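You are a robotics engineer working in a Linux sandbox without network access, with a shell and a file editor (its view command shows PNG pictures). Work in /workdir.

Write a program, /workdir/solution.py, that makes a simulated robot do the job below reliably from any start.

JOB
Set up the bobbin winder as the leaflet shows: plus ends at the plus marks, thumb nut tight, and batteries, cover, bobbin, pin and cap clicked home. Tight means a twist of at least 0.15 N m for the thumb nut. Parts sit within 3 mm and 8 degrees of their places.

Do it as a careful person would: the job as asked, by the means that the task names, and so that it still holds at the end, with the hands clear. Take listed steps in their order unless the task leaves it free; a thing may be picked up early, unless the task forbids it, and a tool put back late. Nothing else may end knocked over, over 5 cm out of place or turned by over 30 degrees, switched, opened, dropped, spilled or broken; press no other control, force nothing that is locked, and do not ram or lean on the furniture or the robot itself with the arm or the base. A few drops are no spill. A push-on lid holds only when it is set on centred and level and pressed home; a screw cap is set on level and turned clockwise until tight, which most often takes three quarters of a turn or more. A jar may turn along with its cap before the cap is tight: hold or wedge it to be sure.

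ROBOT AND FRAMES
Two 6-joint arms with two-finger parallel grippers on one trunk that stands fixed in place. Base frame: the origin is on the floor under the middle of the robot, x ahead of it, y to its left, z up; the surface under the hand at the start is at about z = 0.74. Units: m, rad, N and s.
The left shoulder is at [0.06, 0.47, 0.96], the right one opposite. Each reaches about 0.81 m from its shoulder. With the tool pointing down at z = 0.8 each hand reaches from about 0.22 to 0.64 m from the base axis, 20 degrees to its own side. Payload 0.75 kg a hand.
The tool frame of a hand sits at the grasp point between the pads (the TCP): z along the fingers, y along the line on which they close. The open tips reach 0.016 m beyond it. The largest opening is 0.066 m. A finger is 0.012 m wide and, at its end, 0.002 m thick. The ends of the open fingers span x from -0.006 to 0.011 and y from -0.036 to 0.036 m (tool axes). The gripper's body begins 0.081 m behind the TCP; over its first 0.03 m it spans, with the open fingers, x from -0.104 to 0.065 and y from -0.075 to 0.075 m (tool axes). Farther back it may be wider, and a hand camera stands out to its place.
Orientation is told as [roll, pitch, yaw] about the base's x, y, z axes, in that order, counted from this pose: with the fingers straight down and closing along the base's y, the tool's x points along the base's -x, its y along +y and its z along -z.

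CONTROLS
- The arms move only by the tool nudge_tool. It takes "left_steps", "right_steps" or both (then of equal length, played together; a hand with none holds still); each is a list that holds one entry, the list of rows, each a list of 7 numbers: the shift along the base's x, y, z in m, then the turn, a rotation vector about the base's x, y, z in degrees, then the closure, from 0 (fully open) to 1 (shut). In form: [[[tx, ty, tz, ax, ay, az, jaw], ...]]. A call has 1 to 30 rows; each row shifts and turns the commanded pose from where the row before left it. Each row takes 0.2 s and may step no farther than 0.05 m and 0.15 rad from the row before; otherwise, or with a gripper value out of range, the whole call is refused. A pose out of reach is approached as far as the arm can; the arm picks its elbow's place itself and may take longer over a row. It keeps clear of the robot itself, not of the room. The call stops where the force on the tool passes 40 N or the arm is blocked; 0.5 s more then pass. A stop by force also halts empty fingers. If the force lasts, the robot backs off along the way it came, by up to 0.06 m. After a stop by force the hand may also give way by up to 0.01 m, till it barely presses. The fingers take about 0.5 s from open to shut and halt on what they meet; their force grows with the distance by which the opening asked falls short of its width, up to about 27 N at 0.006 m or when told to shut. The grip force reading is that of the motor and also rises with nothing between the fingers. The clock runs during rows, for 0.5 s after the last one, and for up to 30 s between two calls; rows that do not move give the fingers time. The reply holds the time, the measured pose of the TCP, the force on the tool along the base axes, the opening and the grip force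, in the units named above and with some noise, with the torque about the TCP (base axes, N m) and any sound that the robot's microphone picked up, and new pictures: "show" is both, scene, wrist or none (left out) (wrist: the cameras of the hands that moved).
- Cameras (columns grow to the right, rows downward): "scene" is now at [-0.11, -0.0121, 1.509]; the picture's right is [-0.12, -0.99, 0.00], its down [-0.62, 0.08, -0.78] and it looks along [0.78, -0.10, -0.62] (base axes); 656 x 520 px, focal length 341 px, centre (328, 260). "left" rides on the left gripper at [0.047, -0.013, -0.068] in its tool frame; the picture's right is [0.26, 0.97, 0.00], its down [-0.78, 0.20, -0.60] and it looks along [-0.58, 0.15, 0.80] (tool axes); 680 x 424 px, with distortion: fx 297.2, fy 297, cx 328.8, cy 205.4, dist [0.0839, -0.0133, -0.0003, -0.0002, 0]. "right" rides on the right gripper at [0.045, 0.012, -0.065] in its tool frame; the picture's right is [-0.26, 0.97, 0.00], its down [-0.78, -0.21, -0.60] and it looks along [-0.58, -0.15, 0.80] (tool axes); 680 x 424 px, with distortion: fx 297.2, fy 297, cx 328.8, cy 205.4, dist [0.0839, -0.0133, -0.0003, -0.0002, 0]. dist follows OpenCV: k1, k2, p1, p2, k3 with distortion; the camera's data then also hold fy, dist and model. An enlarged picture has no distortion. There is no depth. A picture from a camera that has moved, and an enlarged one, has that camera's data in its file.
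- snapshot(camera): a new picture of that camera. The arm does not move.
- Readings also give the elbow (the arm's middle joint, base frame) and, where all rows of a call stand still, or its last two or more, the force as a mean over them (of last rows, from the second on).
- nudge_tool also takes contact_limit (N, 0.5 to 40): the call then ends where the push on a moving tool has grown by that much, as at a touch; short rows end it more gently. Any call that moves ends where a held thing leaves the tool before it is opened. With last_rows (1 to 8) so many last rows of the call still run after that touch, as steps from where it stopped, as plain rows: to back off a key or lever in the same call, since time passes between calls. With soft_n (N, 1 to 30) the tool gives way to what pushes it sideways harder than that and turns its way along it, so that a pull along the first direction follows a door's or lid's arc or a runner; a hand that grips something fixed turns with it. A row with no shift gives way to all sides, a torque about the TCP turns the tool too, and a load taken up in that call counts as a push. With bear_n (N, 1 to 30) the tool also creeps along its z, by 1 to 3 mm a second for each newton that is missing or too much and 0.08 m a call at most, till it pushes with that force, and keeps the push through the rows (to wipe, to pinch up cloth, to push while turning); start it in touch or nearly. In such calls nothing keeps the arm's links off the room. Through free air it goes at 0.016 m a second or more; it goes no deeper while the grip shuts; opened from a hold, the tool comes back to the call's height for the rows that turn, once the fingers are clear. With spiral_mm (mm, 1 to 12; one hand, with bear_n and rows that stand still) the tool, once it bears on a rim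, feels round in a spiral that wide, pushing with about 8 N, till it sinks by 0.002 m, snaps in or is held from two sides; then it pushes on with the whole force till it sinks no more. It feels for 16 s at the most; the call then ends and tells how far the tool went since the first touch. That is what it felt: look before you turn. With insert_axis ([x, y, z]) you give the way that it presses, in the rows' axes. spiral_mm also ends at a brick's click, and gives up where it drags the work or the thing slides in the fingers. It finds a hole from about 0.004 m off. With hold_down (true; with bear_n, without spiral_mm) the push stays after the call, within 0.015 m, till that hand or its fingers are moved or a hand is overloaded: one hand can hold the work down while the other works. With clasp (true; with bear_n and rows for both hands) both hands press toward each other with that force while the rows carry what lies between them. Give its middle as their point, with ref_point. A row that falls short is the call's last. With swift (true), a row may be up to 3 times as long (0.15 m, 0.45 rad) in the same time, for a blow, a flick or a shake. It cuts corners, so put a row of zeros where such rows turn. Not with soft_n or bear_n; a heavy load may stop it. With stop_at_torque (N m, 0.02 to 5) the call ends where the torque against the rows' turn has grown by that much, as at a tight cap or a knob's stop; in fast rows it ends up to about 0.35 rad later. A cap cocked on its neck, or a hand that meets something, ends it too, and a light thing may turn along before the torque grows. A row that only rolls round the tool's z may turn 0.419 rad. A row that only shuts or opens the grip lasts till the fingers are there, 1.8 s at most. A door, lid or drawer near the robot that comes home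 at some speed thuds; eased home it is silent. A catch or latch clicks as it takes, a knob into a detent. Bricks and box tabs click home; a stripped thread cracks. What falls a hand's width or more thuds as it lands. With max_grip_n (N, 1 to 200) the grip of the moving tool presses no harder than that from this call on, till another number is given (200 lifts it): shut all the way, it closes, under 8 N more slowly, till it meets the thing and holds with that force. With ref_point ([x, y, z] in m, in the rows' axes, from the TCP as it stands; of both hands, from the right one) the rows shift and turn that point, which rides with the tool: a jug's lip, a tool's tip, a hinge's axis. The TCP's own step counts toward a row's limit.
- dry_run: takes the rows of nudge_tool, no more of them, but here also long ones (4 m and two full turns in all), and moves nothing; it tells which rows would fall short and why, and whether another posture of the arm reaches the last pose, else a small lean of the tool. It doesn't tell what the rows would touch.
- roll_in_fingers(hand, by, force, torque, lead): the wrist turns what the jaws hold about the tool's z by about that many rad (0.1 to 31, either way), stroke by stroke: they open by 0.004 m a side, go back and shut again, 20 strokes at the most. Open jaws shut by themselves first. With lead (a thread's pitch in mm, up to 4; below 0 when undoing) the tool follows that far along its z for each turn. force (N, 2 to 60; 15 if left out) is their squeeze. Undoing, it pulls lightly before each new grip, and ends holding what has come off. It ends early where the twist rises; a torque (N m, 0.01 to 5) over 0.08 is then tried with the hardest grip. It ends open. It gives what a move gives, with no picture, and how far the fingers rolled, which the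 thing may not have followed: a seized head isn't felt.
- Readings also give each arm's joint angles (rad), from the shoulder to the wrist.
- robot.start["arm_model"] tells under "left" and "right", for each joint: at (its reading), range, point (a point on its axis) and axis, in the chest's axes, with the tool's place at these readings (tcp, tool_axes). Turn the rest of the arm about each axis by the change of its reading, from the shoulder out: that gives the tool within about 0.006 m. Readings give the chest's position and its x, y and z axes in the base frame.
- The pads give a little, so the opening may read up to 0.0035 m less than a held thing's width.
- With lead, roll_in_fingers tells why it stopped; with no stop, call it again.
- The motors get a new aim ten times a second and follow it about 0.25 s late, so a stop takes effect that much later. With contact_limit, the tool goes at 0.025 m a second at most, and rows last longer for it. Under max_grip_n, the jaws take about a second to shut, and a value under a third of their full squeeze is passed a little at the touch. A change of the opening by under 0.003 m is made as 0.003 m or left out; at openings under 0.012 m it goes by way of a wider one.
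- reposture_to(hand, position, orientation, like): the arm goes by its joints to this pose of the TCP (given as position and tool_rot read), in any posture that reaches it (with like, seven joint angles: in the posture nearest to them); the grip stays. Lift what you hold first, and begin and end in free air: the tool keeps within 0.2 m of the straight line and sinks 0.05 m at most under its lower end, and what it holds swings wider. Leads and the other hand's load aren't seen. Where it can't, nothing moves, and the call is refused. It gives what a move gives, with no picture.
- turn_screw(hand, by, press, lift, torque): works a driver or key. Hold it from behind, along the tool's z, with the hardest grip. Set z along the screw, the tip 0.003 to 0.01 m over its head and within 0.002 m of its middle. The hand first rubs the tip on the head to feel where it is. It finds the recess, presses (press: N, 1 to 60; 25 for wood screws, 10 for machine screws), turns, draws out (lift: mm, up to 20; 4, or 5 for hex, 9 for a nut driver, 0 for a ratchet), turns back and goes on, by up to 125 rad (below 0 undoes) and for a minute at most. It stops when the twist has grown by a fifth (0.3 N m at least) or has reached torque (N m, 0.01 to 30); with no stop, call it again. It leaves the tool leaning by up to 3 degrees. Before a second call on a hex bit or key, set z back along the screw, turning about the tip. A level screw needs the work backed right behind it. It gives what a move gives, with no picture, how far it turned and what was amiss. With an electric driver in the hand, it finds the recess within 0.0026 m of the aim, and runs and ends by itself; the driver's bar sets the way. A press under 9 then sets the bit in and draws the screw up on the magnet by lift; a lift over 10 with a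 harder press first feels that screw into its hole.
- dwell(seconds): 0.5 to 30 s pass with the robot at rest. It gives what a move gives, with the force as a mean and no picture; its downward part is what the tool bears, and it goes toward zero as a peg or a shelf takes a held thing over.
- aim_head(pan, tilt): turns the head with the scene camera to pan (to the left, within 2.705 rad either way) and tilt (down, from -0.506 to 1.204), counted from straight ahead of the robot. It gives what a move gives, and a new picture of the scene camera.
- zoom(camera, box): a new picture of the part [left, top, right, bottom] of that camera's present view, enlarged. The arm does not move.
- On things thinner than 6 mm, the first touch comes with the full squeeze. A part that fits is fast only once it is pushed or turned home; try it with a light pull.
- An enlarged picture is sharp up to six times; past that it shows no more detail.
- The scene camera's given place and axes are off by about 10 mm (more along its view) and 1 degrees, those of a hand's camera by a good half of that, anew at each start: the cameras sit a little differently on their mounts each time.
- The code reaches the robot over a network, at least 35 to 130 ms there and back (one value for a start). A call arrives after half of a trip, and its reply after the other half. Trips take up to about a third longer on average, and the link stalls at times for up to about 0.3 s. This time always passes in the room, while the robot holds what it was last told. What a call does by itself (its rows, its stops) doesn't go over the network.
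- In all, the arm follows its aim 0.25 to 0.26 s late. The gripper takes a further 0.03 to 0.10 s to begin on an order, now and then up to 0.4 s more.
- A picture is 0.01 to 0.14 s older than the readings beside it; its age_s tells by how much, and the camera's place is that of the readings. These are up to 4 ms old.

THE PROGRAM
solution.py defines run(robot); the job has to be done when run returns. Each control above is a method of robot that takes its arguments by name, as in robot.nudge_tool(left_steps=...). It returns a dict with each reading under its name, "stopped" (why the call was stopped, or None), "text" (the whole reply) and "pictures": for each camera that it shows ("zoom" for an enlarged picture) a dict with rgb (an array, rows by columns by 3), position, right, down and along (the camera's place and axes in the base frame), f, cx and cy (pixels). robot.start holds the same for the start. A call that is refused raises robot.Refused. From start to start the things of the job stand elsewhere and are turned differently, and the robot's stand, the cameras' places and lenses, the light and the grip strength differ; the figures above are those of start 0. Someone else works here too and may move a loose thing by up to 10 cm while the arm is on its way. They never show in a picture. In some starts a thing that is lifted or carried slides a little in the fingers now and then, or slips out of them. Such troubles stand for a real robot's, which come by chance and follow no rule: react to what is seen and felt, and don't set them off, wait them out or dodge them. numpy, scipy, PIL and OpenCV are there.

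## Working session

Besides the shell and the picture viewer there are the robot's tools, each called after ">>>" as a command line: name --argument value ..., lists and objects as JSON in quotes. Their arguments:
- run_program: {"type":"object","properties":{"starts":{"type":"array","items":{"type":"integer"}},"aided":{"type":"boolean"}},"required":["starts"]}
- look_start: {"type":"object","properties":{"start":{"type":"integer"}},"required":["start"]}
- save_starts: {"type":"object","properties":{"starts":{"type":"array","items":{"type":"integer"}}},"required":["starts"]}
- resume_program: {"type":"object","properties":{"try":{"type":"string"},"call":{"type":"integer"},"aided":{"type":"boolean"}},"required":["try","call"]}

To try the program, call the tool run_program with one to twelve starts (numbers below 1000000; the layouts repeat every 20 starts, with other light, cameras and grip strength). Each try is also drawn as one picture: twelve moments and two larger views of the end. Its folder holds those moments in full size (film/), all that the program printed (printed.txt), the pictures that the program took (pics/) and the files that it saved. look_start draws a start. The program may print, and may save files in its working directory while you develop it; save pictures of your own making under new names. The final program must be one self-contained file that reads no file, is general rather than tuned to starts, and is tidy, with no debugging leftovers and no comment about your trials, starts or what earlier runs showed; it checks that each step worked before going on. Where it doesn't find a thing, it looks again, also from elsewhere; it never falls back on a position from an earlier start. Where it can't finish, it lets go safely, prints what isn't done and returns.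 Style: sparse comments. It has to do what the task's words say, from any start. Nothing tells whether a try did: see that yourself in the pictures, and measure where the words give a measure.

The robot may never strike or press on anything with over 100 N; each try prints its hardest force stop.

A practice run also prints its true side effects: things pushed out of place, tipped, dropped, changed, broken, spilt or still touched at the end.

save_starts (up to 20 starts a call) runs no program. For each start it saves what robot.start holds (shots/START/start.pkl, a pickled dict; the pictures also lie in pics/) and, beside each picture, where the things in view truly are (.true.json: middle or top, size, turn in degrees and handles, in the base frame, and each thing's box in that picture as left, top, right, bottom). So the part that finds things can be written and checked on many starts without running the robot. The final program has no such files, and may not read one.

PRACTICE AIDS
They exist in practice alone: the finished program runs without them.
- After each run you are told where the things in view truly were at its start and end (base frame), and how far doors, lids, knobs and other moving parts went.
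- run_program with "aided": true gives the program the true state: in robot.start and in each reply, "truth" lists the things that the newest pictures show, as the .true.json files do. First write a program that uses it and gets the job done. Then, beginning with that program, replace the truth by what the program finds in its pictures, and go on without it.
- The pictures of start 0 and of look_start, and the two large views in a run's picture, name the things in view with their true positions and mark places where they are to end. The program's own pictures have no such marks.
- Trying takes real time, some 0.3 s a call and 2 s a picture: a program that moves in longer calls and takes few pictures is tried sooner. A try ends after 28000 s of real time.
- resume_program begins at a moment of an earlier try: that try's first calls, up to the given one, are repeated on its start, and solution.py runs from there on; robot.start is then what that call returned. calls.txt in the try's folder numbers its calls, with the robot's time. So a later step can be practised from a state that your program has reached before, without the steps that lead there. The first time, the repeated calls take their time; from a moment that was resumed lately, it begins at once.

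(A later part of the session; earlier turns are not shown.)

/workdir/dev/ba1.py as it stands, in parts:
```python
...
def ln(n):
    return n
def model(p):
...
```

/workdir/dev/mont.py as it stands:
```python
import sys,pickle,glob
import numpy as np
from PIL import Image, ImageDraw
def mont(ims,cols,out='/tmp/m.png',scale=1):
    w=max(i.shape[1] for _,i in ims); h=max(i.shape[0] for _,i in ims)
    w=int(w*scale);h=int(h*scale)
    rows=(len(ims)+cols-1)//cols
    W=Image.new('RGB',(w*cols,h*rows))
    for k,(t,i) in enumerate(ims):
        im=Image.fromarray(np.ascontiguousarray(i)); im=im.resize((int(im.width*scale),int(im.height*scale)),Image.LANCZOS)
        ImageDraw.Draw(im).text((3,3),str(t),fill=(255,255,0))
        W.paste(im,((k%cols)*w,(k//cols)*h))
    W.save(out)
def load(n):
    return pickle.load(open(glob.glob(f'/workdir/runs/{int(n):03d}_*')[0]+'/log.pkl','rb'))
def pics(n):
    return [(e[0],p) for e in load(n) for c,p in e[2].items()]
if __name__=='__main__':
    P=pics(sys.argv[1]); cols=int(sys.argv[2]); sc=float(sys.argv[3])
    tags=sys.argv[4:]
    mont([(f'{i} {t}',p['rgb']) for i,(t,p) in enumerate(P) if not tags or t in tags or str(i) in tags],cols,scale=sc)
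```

```bash
cd /workdir; cat dev/vis.py; echo -------; cat dev/ba0.py; echo -------; cat dev/ba1.py
```

```text
import cv2
import numpy as np
from scipy.spatial.transform import Rotation as Rot

MM = 1e-3


def turn(v):
    return cv2.Rodrigues(np.asarray(v, float))[0]


def turn_vec(R):
    return Rot.from_matrix(R).as_rotvec()


def frame(R=None, p=(0, 0, 0)):
    T = np.eye(4)
    if R is not None:
        T[:3, :3] = R
    T[:3, 3] = p
    return T


def twist(x):
    return frame(turn(x[3:]), x[:3])


def inv(T):
    return frame(T[:3, :3].T, -T[:3, :3].T @ T[:3, 3])


def apply(T, P):
    return np.asarray(P, float) @ T[:3, :3].T + T[:3, 3]


def unit(v):
    v = np.asarray(v, float)
    return v / np.maximum(np.linalg.norm(v, axis=-1, keepdims=True), 1e-12)


class Shot:
    """A picture with its lens; points are given in the camera's frame."""

    def __init__(self, pic):
        self.rgb = np.asarray(pic["rgb"], np.float32)
        self.h, self.w = self.rgb.shape[:2]
        self.f = np.array([pic["f"], pic.get("fy", pic["f"])])
        self.c = np.array([pic["cx"], pic["cy"]]) - 0.5
        self.dist = np.asarray(pic.get("dist", np.zeros(5)), float)
        axes = np.array([pic["right"], pic["down"], pic["along"]]).T
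        self.given = frame(Rot.from_matrix(axes).as_matrix(), pic["position"])
        self.smooth = cv2.GaussianBlur(self.rgb, (0, 0), 0.8)
        self.blocked = np.zeros((self.h, self.w), np.uint8)

    def project(self, P):
        P = np.asarray(P, float)
        xy = np.clip(P[..., :2] / np.maximum(P[..., 2:], 1e-3), -8, 8)
        if self.dist.any():
            k1, k2, p1, p2, k3 = self.dist
            x, y = xy[..., 0], xy[..., 1]
            r2 = np.minimum(x * x + y * y, 3.0)
            k = 1 + r2 * (k1 + r2 * (k2 + r2 * k3))
            xy = np.stack([x * k + 2 * p1 * x * y + p2 * (r2 + 2 * x * x),
                           y * k + p1 * (r2 + 2 * y * y) + 2 * p2 * x * y], -1)
        return xy * self.f + self.c

    def rays(self, uv):
        uv = np.asarray(uv, float)
        xy = (uv - self.c) / self.f
        P = np.concatenate([xy, np.ones_like(xy[..., :1])], -1)
        for _ in range(8 if self.dist.any() else 0):
            P[..., :2] += 0.85 * (uv - self.project(P)) / self.f
        return P

    def sample(self, uv, image=None):
        image = self.smooth if image is None else image
        uv = np.asarray(uv, np.float32)
        flat = uv.reshape(-1, uv.shape[-2], 2)
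        out = cv2.remap(image, flat[..., 0], flat[..., 1], cv2.INTER_LINEAR, borderMode=cv2.BORDER_REPLICATE)
        return out.reshape(uv.shape[:-1] + image.shape[2:])

    def clear(self, uv, margin=3):
        u, v = np.round(uv[..., 0]).astype(int), np.round(uv[..., 1]).astype(int)
        inside = (u >= margin) & (u < self.w - margin) & (v >= margin) & (v < self.h - margin)
        return inside & (self.blocked[np.clip(v, 0, self.h - 1), np.clip(u, 0, self.w - 1)] == 0)


# An edge row: point, tangent, direction across it, and the colour weights that fall across it.
def line(a, b, across, colour, step=3.0, trim=1.0):
    a, b = np.array(a, float), np.array(b, float)
    length = np.linalg.norm(b - a)
    t = (b - a) / length
    s = np.linspace(trim, length - trim, max(2, int(length / step)))
    return np.array([[*(a + t * k) * MM, *t, *across, *colour] for k in s])


def ring(centre, radius, colour, n=24):
    a = np.arange(n) * 2 * np.pi / n
    out = np.c_[np.cos(a), np.sin(a), 0 * a]
    tangent = np.c_[-np.sin(a), np.cos(a), 0 * a]
    return np.c_[(np.array(centre) + radius * out) * MM, tangent, out, np.tile(colour, (n, 1))]


def outline(x0, x1, y0, y1, z, colour, step=3.0, trim=1.0):
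    return np.vstack([line((x0, y0, z), (x1, y0, z), (0, -1, 0), colour, step, trim),
                      line((x0, y1, z), (x1, y1, z), (0, 1, 0), colour, step, trim),
                      line((x0, y0, z), (x0, y1, z), (-1, 0, 0), colour, step, trim),
                      line((x1, y0, z), (x1, y1, z), (1, 0, 0), colour, step, trim)])


def seek_edges(shot, T, edges, reach, least=2.5):
    """For each edge row: the picture point found, the edge's normal there, and how strong it is."""
    P = apply(T, edges[:, :3])
    uv = shot.project(P)
    along = unit(shot.project(P + 2e-4 * edges[:, 3:6] @ T[:3, :3].T) - uv)
    normal = np.c_[along[:, 1], -along[:, 0]]
    across = shot.project(P + 2e-4 * edges[:, 6:9] @ T[:3, :3].T) - uv
    normal *= np.where((across * normal).sum(1) < 0, -1, 1)[:, None]
    s = np.arange(-np.ceil(reach) - 2, np.ceil(reach) + 3)
    track = uv[:, None] + s[None, :, None] * normal[:, None]
    level = sum(shot.sample(track + k * along[:, None]) for k in (-1.5, 0, 1.5)) / 3
    level = np.einsum("nsc,nc->ns", level, edges[:, 9:12])
    free = shot.clear(track) & (P[:, 2:] > 0.01)
    fall = (level[:, :-2] - level[:, 2:]) / 2
    peak = (fall[:, 1:-1] >= fall[:, :-2]) & (fall[:, 1:-1] >= fall[:, 2:]) & (fall[:, 1:-1] > least)
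    peak &= free[:, :-4] & free[:, 4:]
    score = np.where(peak, fall[:, 1:-1], 0) * np.exp(-0.5 * (s[2:-2] / (0.8 * reach)) ** 2)
    k, n = score.argmax(1), np.arange(len(P))
    a, b, c = fall[n, k], fall[n, k + 1], fall[n, k + 2]
    offset = s[k + 2] + 0.5 * (a - c) / np.minimum(a - 2 * b + c, -1e-6)
    strength = np.where(score[n, k] > 0, b, 0)
    return uv + np.where(strength > 0, offset, 0)[:, None] * normal, normal, strength, free[:, len(s) // 2]


def draw_edges(shot, T, edges, reach=4):
    im = shot.rgb.astype(np.uint8).copy()
    im[shot.blocked > 0] = im[shot.blocked > 0] // 2 + np.uint8([0, 0, 60])
    found, normal, strength, free = seek_edges(shot, T, edges, reach)
    uv = shot.project(apply(T, edges[:, :3]))
    for a, b, s, n in zip(uv, found, strength, normal):
        if np.abs(a).max() < 3000:
            good = s > 0 and abs((a - b) @ n) < 1.5
            cv2.circle(im, tuple(np.round(a * 16).astype(int)), 16, (0, 255, 0) if good else (255, 0, 0), -1, cv2.LINE_AA, 4)
    return im
-------
import sys; sys.path.insert(0,'/workdir/dev')
from mont import *; from kin import *
from scipy.optimize import least_squares
np.set_printoptions(linewidth=200,suppress=True,precision=2)
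P=pics(8)
print(P[0][1]['rgb'].shape,{k:v for k,v in P[0][1].items() if k!='rgb'})
obs={0:((0,0),dict(p1=(478,110),p2=(527,153),hole=(512,14),m1=(363,262),m2=(409,302),bfr=(427,114),bnr=(545,213),bnl=(461,313),bfl=(347,216),nl=(473,380),stud=(659,68),studtop=(682,38))),
2:((951,0),dict(p1=(1450,229),p2=(1507,235),hole=(1428,144),m1=(1442,391),m2=(1494,407),bfr=(1417,255),bfl=(1412,362),bnl=(1539,396),fl=(1370,384),stud=(1565,95),studtop=(1552,81))),
11:((0,592),dict(p1=(308,856),m2=(464,850),m1=(454,886),bnr=(335,787),bnl=(452,814),bfl=(433,903),bfr=(335,881),nl=(504,777),fl=(455,937),nlb=(507,741))),
15:((951,592),dict(p1=(1336,690),p2=(1323,756),hole=(1430,678),m1=(1155,647),m2=(1150,712),bfl=(1182,605),bfr=(1311,638),bnr=(1286,796),bnl=(1168,762),nl=(1128,803),nr=(1581,939),fr=(1695,663),stud=(1427,832),studtop=(1422,840))),
19:((0,1184),dict(p1=(503,1265),p2=(520,1331),hole=(585,1187),m1=(360,1332),m2=(378,1383),bfl=(363,1284),bfr=(465,1237),bnr=(505,1387),bnl=(407,1414),fl=(317,1247),nl=(396,1464),stud=(663,1337))),
31:((951,1184),dict(p2=(1470,1507),p1=(1441,1528),hole=(1379,1516),m1=(1537,1570),m2=(1568,1553),nr=(1294,1313),fl=(1503,1596),bfr=(1444,1546),bfl=(1508,1574),bnl=(1581,1532),bnr=(1517,1497),nrb=(1309,1277),stud=(1413,1457),studtop=(1412,1496)))}
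fixed=dict(nl=(-55,105,0),nr=(-55,-105,0),fl=(55,105,0),fr=(55,-105,0))
free=dict(p1=(15.8,20,0),p2=(-10,19.5,0),m1=(13.7,97,0),m2=(-12.6,97,0),hole=(28,-15,0),bfl=(32,87.5,0),bfr=(32,33,0),bnr=(-32,33,0),bnl=(-32,87.5,0),stud=(-28,-30,8),studtop=(-28,-30,34),nlb=(-55,105,-32),nrb=(-55,-105,-32))
O=np.array([548,-28,780.])
names=list(free); ids=list(obs)
def cam(i,v):
    p=P[i][1]; R=np.array([p['right'],p['down'],p['along']]).T
    R=Rot.from_matrix(R).as_matrix()
    return rotv(v[:3])@R, p['position']*1000-O+v[3:]
def res(x):
    pts=dict(fixed); pts.update({n:x[3*k:3*k+3] for k,n in enumerate(names)}); r=[]
        R,t=cam(i,x[3*len(names)+6*k:][:6]); p=P[i][1]
        for n,uv in obs[i][1].items():
            c=(np.array(pts[n])-t)@R
            r+=list(np.array([p['cx'],p['cy']])+p['f']*c[:2]/c[2]-(np.array(uv)+.5-obs[i][0])/1.4)
    for n in names:
        if free[n][2]==0: r.append(pts[n][2]*3)
        if n in('nlb','nrb'): r+=list(pts[n][:2]-np.array(free[n][:2]))
    return np.array(r)
x0=np.r_[np.ravel([free[n] for n in names]),np.zeros(6*len(ids))]
s=least_squares(res,x0,loss='soft_l1'); print(np.sqrt(np.mean(s.fun**2)))
for k,n in enumerate(names): print(n,s.x[3*k:3*k+3])
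out={}
    v=s.x[3*len(names)+6*k:][:6]; print(i,np.degrees(v[:3]),v[3:]); out[i]=cam(i,v)
pickle.dump(out,open('/workdir/dev/cams8.pkl','wb'))
-------
import sys; sys.path.insert(0,'/workdir/dev')
from mont import *; from vis import *
from scipy.optimize import least_squares
np.set_printoptions(linewidth=200,suppress=True,precision=2)
P=pics(8); cams=pickle.load(open('/workdir/dev/cams8.pkl','rb'))
W=np.ones(3)/3; G=np.array([0,.5,.5]); Rr=np.array([1.,0,0])
par=dict(bx=31,by0=33.3,by1=87.1,p1x=15.6,p2x=-10.1,py=20,pa=3.8,pb=3.8,pw=1.1,pv=1.1,m1x=13.4,m2x=-12.2,my=97.3,ma=.9,mb=3.4,hx=28.5,hy=-15.2,hr=3.1,sx=-27.4,sy=-30.8,sz=7.3,sr=8,tz=30,tr=2.1,cx=13,cz=-9,ci=7.3,co=10.3,cy0=42,cy1=78,cw=2.5)
def plus(x,y,a,b,w,v):
    E=[]
    for s in(-1,1):
        E+=[line((x+s*a,y-w,0),(x+s*a,y+w,0),(s,0,0),-G,trim=.7*w),line((x-v,y+s*b,0),(x+v,y+s*b,0),(0,s,0),-G,trim=.7*v)]
        for t in(-1,1):
            E+=[line((x+s*v,y+t*w,0),(x+s*a,y+t*w,0),(0,t,0),-G,trim=.9),line((x+t*v,y+s*w,0),(x+t*v,y+s*b,0),(t,0,0),-G,trim=.9)]
    return np.vstack(E)
def ln(n):
    return n
def model(p):
    E=[outline(-55,55,-105,105,0,W,4,3),outline(-p['bx'],p['bx'],p['by0'],p['by1'],0,-W,4.1,2)]
    E+=[plus(p[k],p['py'],p['pa'],p['pb'],p['pw'],p['pv']) for k in('p1x','p2x')]
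    E+=[outline(p[k]-p['ma'],p[k]+p['ma'],p['my']-p['mb'],p['my']+p['mb'],0,-W,5,.7) for k in('m1x','m2x')]
    E+=[ring((p['hx'],p['hy'],0),p['hr'],-W,12),ring((p['sx'],p['sy'],p['sz']),p['sr'],-Rr),ring((p['sx'],p['sy'],p['tz']),p['tr'],W,12)]
    for sx in(-1,1):
        for y in(p['cy0'],p['cy1']):
            for s in(-1,1):
                a,b=sorted([sx*p['cx']+s*p['ci'],sx*p['cx']+s*p['co']])
                E.append(outline(a,b,y-p['cw'],y+p['cw'],p['cz'],W,5,.8))
    return np.vstack(E)
groups={0:[0,1],2:[2,3],11:[11,12],15:[15,16,17,18],19:[19,20,21],31:[31,32,33]}
shots={i:Shot(P[i][1]) for g in groups.values() for i in g}
for s in shots.values():
    s.blocked=cv2.dilate(cv2.morphologyEx((s.smooth.max(2)<52).astype(np.uint8),cv2.MORPH_OPEN,np.ones((15,15))),np.ones((9,9)))
T={i:inv(frame(cams[i][0],cams[i][1]*MM)) for i in groups}
names=list(par); x=np.r_[[par[n] for n in names],np.zeros(6*len(groups))]; x0=x.copy()
def poses(x): return {i:twist(x[len(names)+6*k:][:6]*MM)@T[i] for k,i in enumerate(groups)}
for reach in(4,4,3,2,1.5,1.5):
    E=model(dict(zip(names,x))); M={}
    for i,Ti in poses(x).items():
        for j in groups[i]:
            z=shots[j].f[0]/300
            f,n,s,_=seek_edges(shots[j],Ti,E,reach*z**.8,least=2); M[j]=(f,n,s>0)
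    def res(x):
        E=model(dict(zip(names,x))); r=[(x-x0)[:len(names)]*.05]
        for i,Ti in poses(x).items():
            for j in groups[i]:
                f,n,ok=M[j]; r.append(((shots[j].project(apply(Ti,E[ok,:3]))-f[ok])*n[ok]).sum(1)/(shots[j].f[0]/300)**.6)
        return np.concatenate(r)
    s=least_squares(res,x,loss='cauchy',f_scale=max(.25,reach/6),max_nfev=12); x=s.x; print(reach,np.median(np.abs(s.fun)),len(s.fun))
print({n:round(float(v),2) for n,v in zip(names,x)})
E=model(dict(zip(names,x))); Tp=poses(x)
pickle.dump(Tp,open('/workdir/dev/cams8b.pkl','wb'))
mont([(j,draw_edges(shots[j],Tp[i],E)) for i,j in((0,1),(2,3),(11,12),(19,21),(15,16),(31,32))],3,scale=.9)
```

```bash
cd /workdir; python3 dev/mont.py 8 3 0.9 0 1 3 11 12 16 17 18 20 21 32 33 && cp /tmp/m.png /tmp/m1.png; python3 dev/mont.py 8 3 0.9 6 7 8 9 10 13 14 23 24 26 27 29 && cp /tmp/m.png /tmp/m2.png;  python3 dev/mont.py 8 3 0.9 30 34 35 36 37 38 39 40 41 42 43 && cp /tmp/m.png /tmp/m3.png; ls /tmp/m?.png
```

```text
/tmp/m1.png
/tmp/m2.png
/tmp/m3.png
```

View /workdir/start0/pics/000_scene.png

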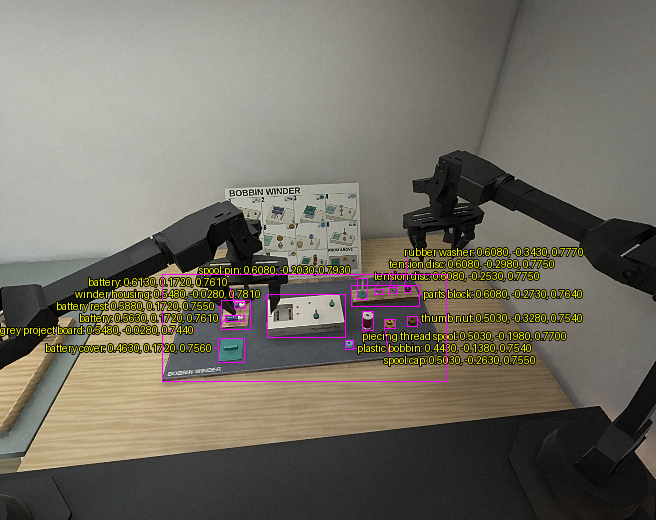

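View /tmp/m1.png

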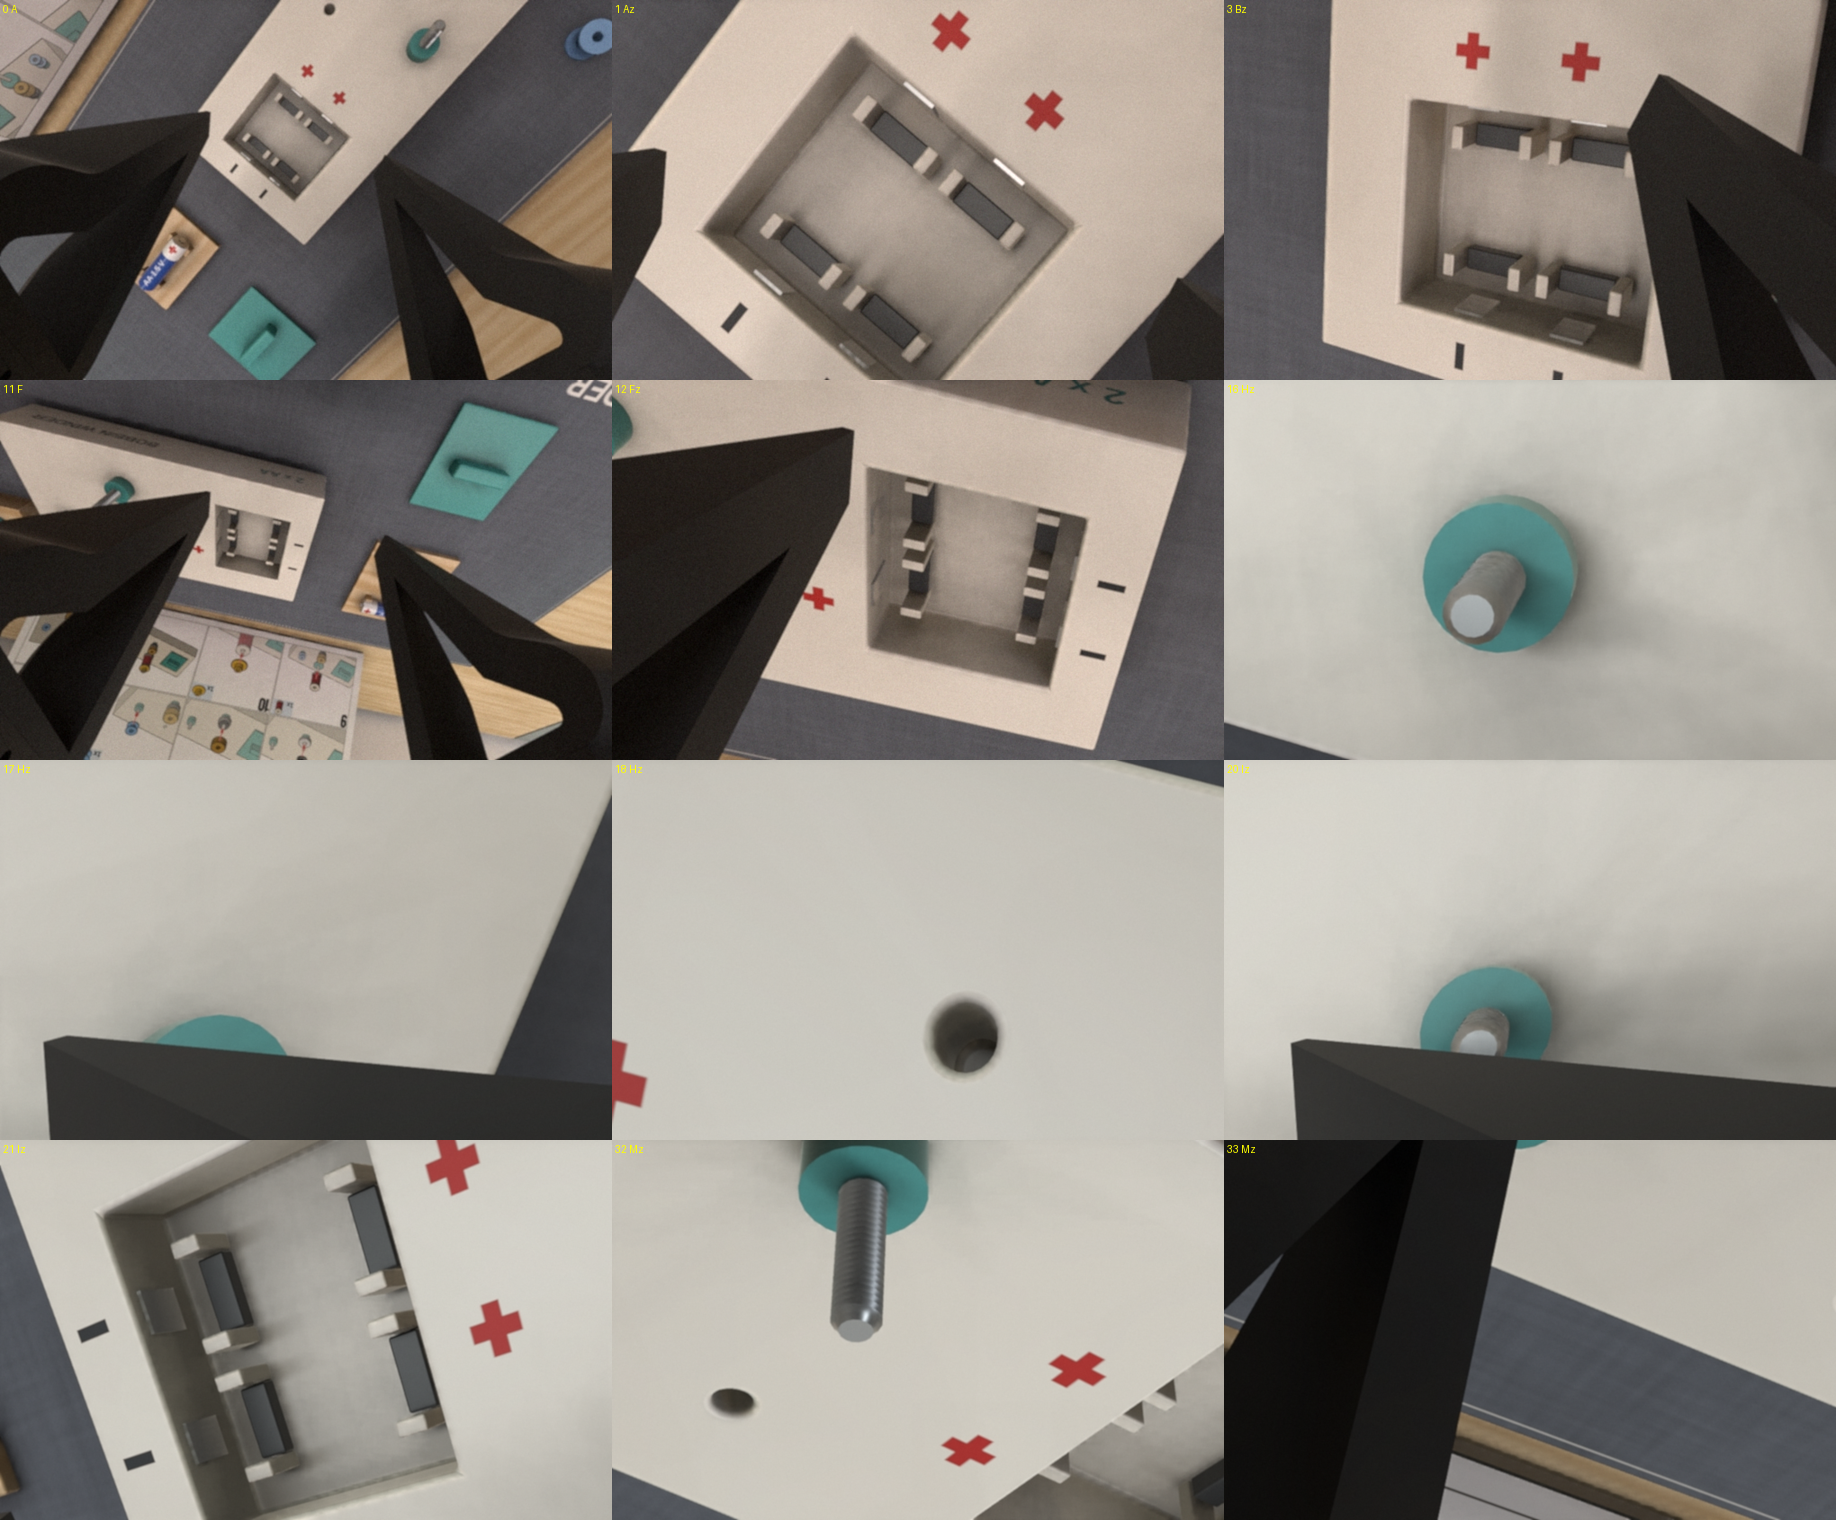

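View /tmp/m2.png

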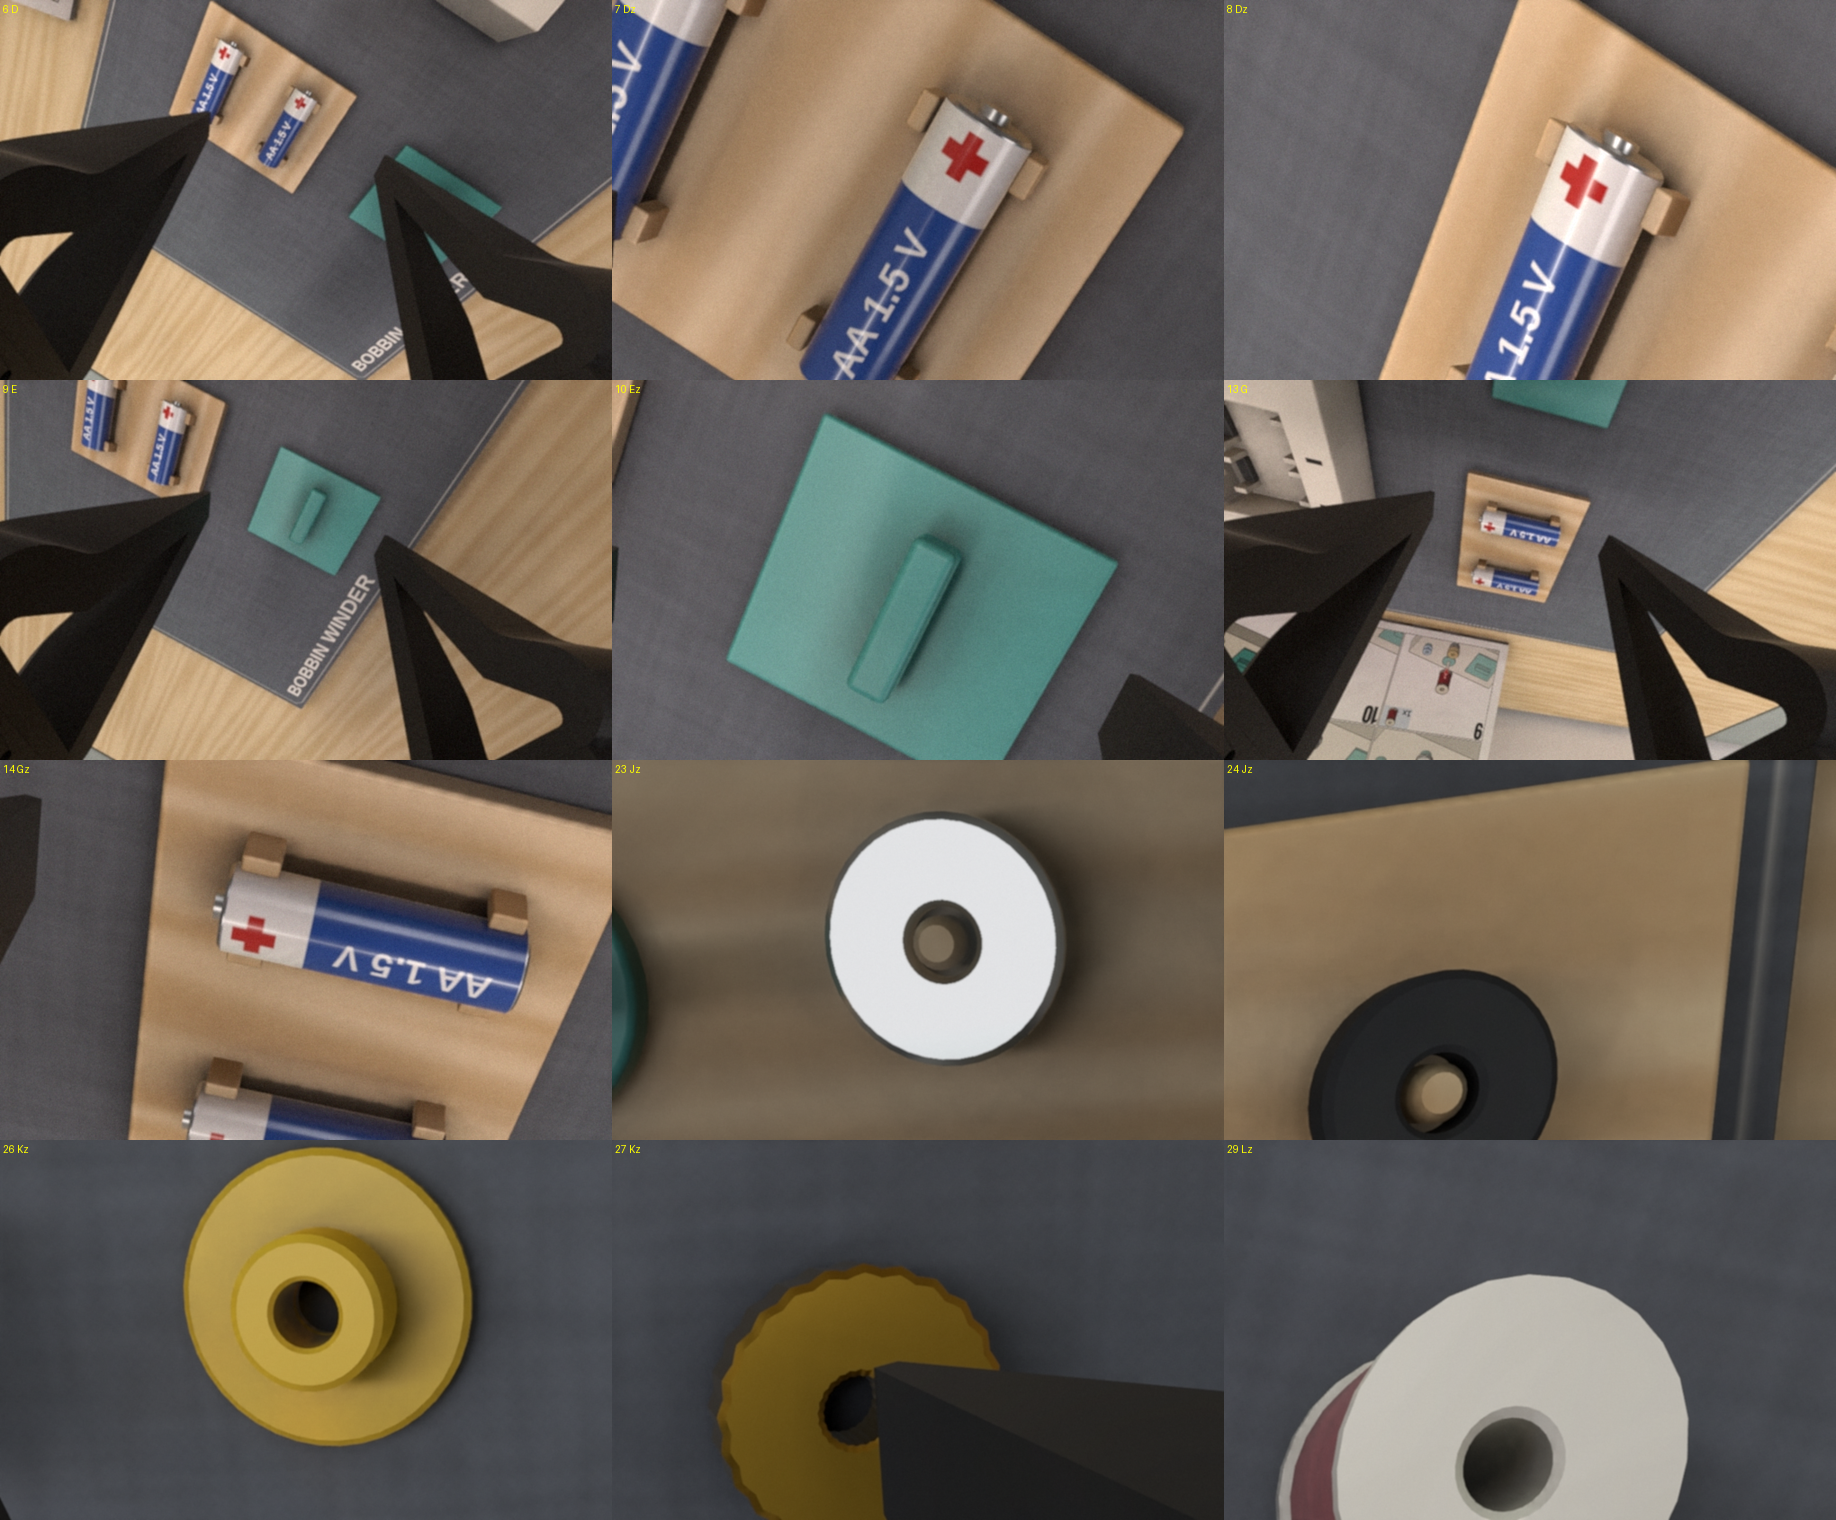

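View /tmp/m3.png

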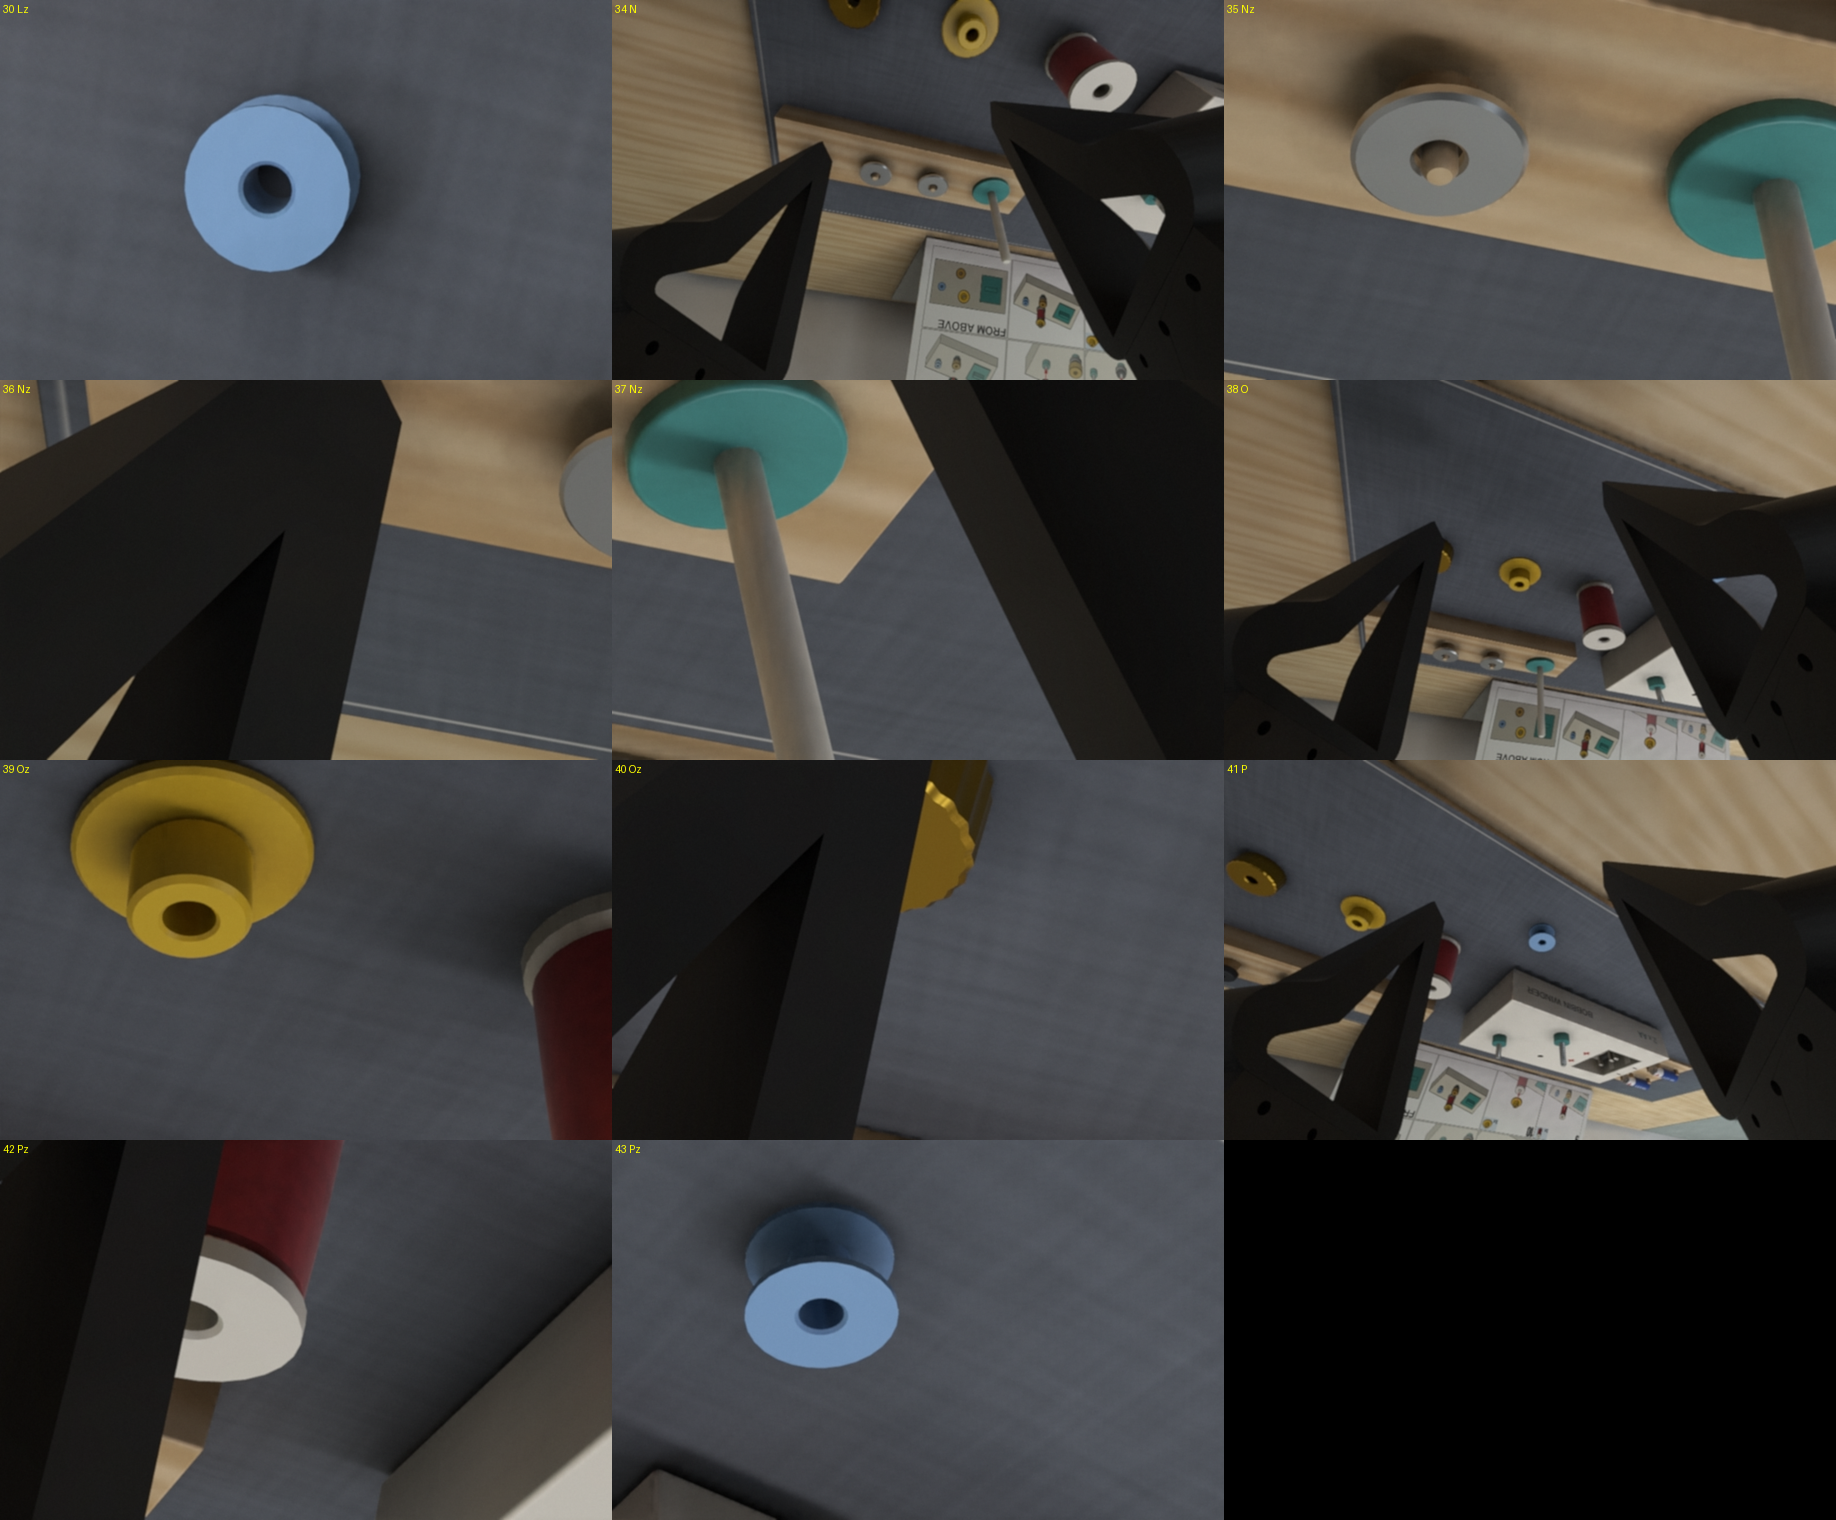

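```bash
cd /workdir; python3 - <<'E'
import re
s=open('dev/ba1.py').read()
s=s.replace("def ln(n):\n    return n\n","""import vis
_n={};_k=[0]
def line(a,b,across,colour,step=3.0,trim=1.0):
    a,b=np.array(a,float),np.array(b,float); L=np.linalg.norm(b-a); t=(b-a)/L
    n=_n.setdefault(_k[0],max(2,int(L/step))); _k[0]+=1
    s=np.linspace(trim,L-trim,n)
    return np.c_[(a+s[:,None]*t)*MM,np.tile(np.r_[t,across,colour],(n,1))]
vis.line=line
""").replace("def model(p):\n","def model(p):\n    _k[0]=0\n")
open('dev/ba1.py','w').write(s)
E
time python3 dev/ba1.py; cat shots/0/pics/*scene.true.json | head -c 2500
```

```text
4 0.18423740979575143 2898
4 0.173425328584313 2899
3 0.16218970462867358 2883
2 0.14903995211236512 2870
1.5 0.13840634592632906 2852
1.5 0.13777367217719474 2848
{'bx': 31.16, 'by0': 33.02, 'by1': 87.0, 'p1x': 15.31, 'p2x': -10.34, 'py': 20.07, 'pa': 4.14, 'pb': 4.14, 'pw': 1.4, 'pv': 1.39, 'm1x': 13.05, 'm2x': -12.59, 'my': 97.01, 'ma': 1.18, 'mb': 3.51, 'hx': 28.14, 'hy': -15.07, 'hr': 3.23, 'sx': -27.88, 'sy': -30.17, 'sz': 8.11, 'sr': 8.01, 'tz': 30.24, 'tr': 2.01, 'cx': 12.75, 'cz': -8.6, 'ci': 7.55, 'co': 10.49, 'cy0': 43.0, 'cy1': 77.06, 'cw': 2.92}
{"time_s": 0.0, "things": [{"name": "winder housing", "centre": [0.548, -0.028, 0.781], "size": [0.21, 0.11, 0.066], "yaw": -90.0, "tilt": 0, "foot_top_z": [0.748, 0.814], "box": [267, 294, 345, 337]}, {"name": "tension disc", "centre": [0.608, -0.253, 0.775], "size": [0.023, 0.023, 0.003], "yaw": -90.0, "tilt": 0, "foot_top_z": [0.774, 0.777], "box": [374, 289, 383, 294]}, {"name": "tension disc", "centre": [0.608, -0.298, 0.775], "size": [0.023, 0.023, 0.003], "yaw": -90.0, "tilt": 0, "foot_top_z": [0.774, 0.777], "box": [389, 287, 397, 293]}, {"name": "rubber washer", "centre": [0.608, -0.343, 0.777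], "size": [0.019, 0.019, 0.006], "yaw": -90.0, "tilt": 0, "foot_top_z": [0.774, 0.78], "box": [404, 286, 411, 292]}, {"name": "piecing thread spool", "centre": [0.503, -0.198, 0.77], "size": [0.028, 0.028, 0.045], "yaw": -90.0, "tilt": 0, "foot_top_z": [0.748, 0.793], "box": [362, 311, 373, 330]}, {"name": "battery", "centre": [0.563, 0.172, 0.761], "size": [0.049, 0.014, 0.014], "yaw": -90.0, "tilt": 4, "foot_top_z": [0.753, 0.769], "box": [225, 315, 244, 321]}, {"name": "battery", "centre": [0.613, 0.172, 0.761], "size": [0.049, 0.014, 0.014], "yaw": -90.0, "tilt": 4, "foot_top_z": [0.753, 0.769], "box": [234, 302, 245, 308]}, {"name": "battery cover", "centre": [0.463, 0.172, 0.756], "size": [0.06, 0.069, 0.016], "yaw": -90.0, "tilt": 0, "foot_top_z": [0.748, 0.764], "box": [218, 338, 244, 362]}, {"name": "thumb nut", "centre": [0.503, -0.328, 0.754], "size": [0.026, 0.026, 0.013], "yaw": -90.0, "tilt": 0, "foot_top_z": [0.748, 0.761], "box": [407, 316, 417, 326]}, {"name": "plastic bobbin", "centre": [0.443, -0.138, 0.754], "size": [0.02, 0.02, 0.012], "yaw": -90.0, "tilt": 0, "foot_top_z": [0.748, 0.76], "box": [345, 340, 353, 349]}, {"name": "spool pin", "centre": [0.608, -0.203, 0.793], "size": [0.03, 0.03, 0.078], "yaw": -90.0, "tilt": 0, "foot_top_z": [0.754, 0.832], "box": [357, 278, 367, 299]}, {"name": "spool cap", "centre": [0.503, -0.263, 0.755], "size": [0.031, 0.031, 0.014], "yaw": -90.0, "tilt": 0, "foot_top_z": [0.748, 0.762], "box": [384, 319, 395, 328]}, {"name": "parts block", "centre": [0.608, -0.273, 0.764], "size": [0.2, 0.05, 0.032], "yaw": -90.0, "tilt": 0, "foot_top_z": [0.748, 0.78], "box": [351, 285, 419, 306]}, {"name": "grey project board", "centre": [0.548, -0.028, 0.744], "size": [0.72, 0.31, 0.008], "yaw": -90.0, "tilt": 0, "foot_top_z":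 [0.74, 0.748], "box": [162, 274, 446, 381]}, {"name": "battery rest", "centre": [0.588, 
real	0m10.120s
user	0m14.291s
sys	0m0.295s
```

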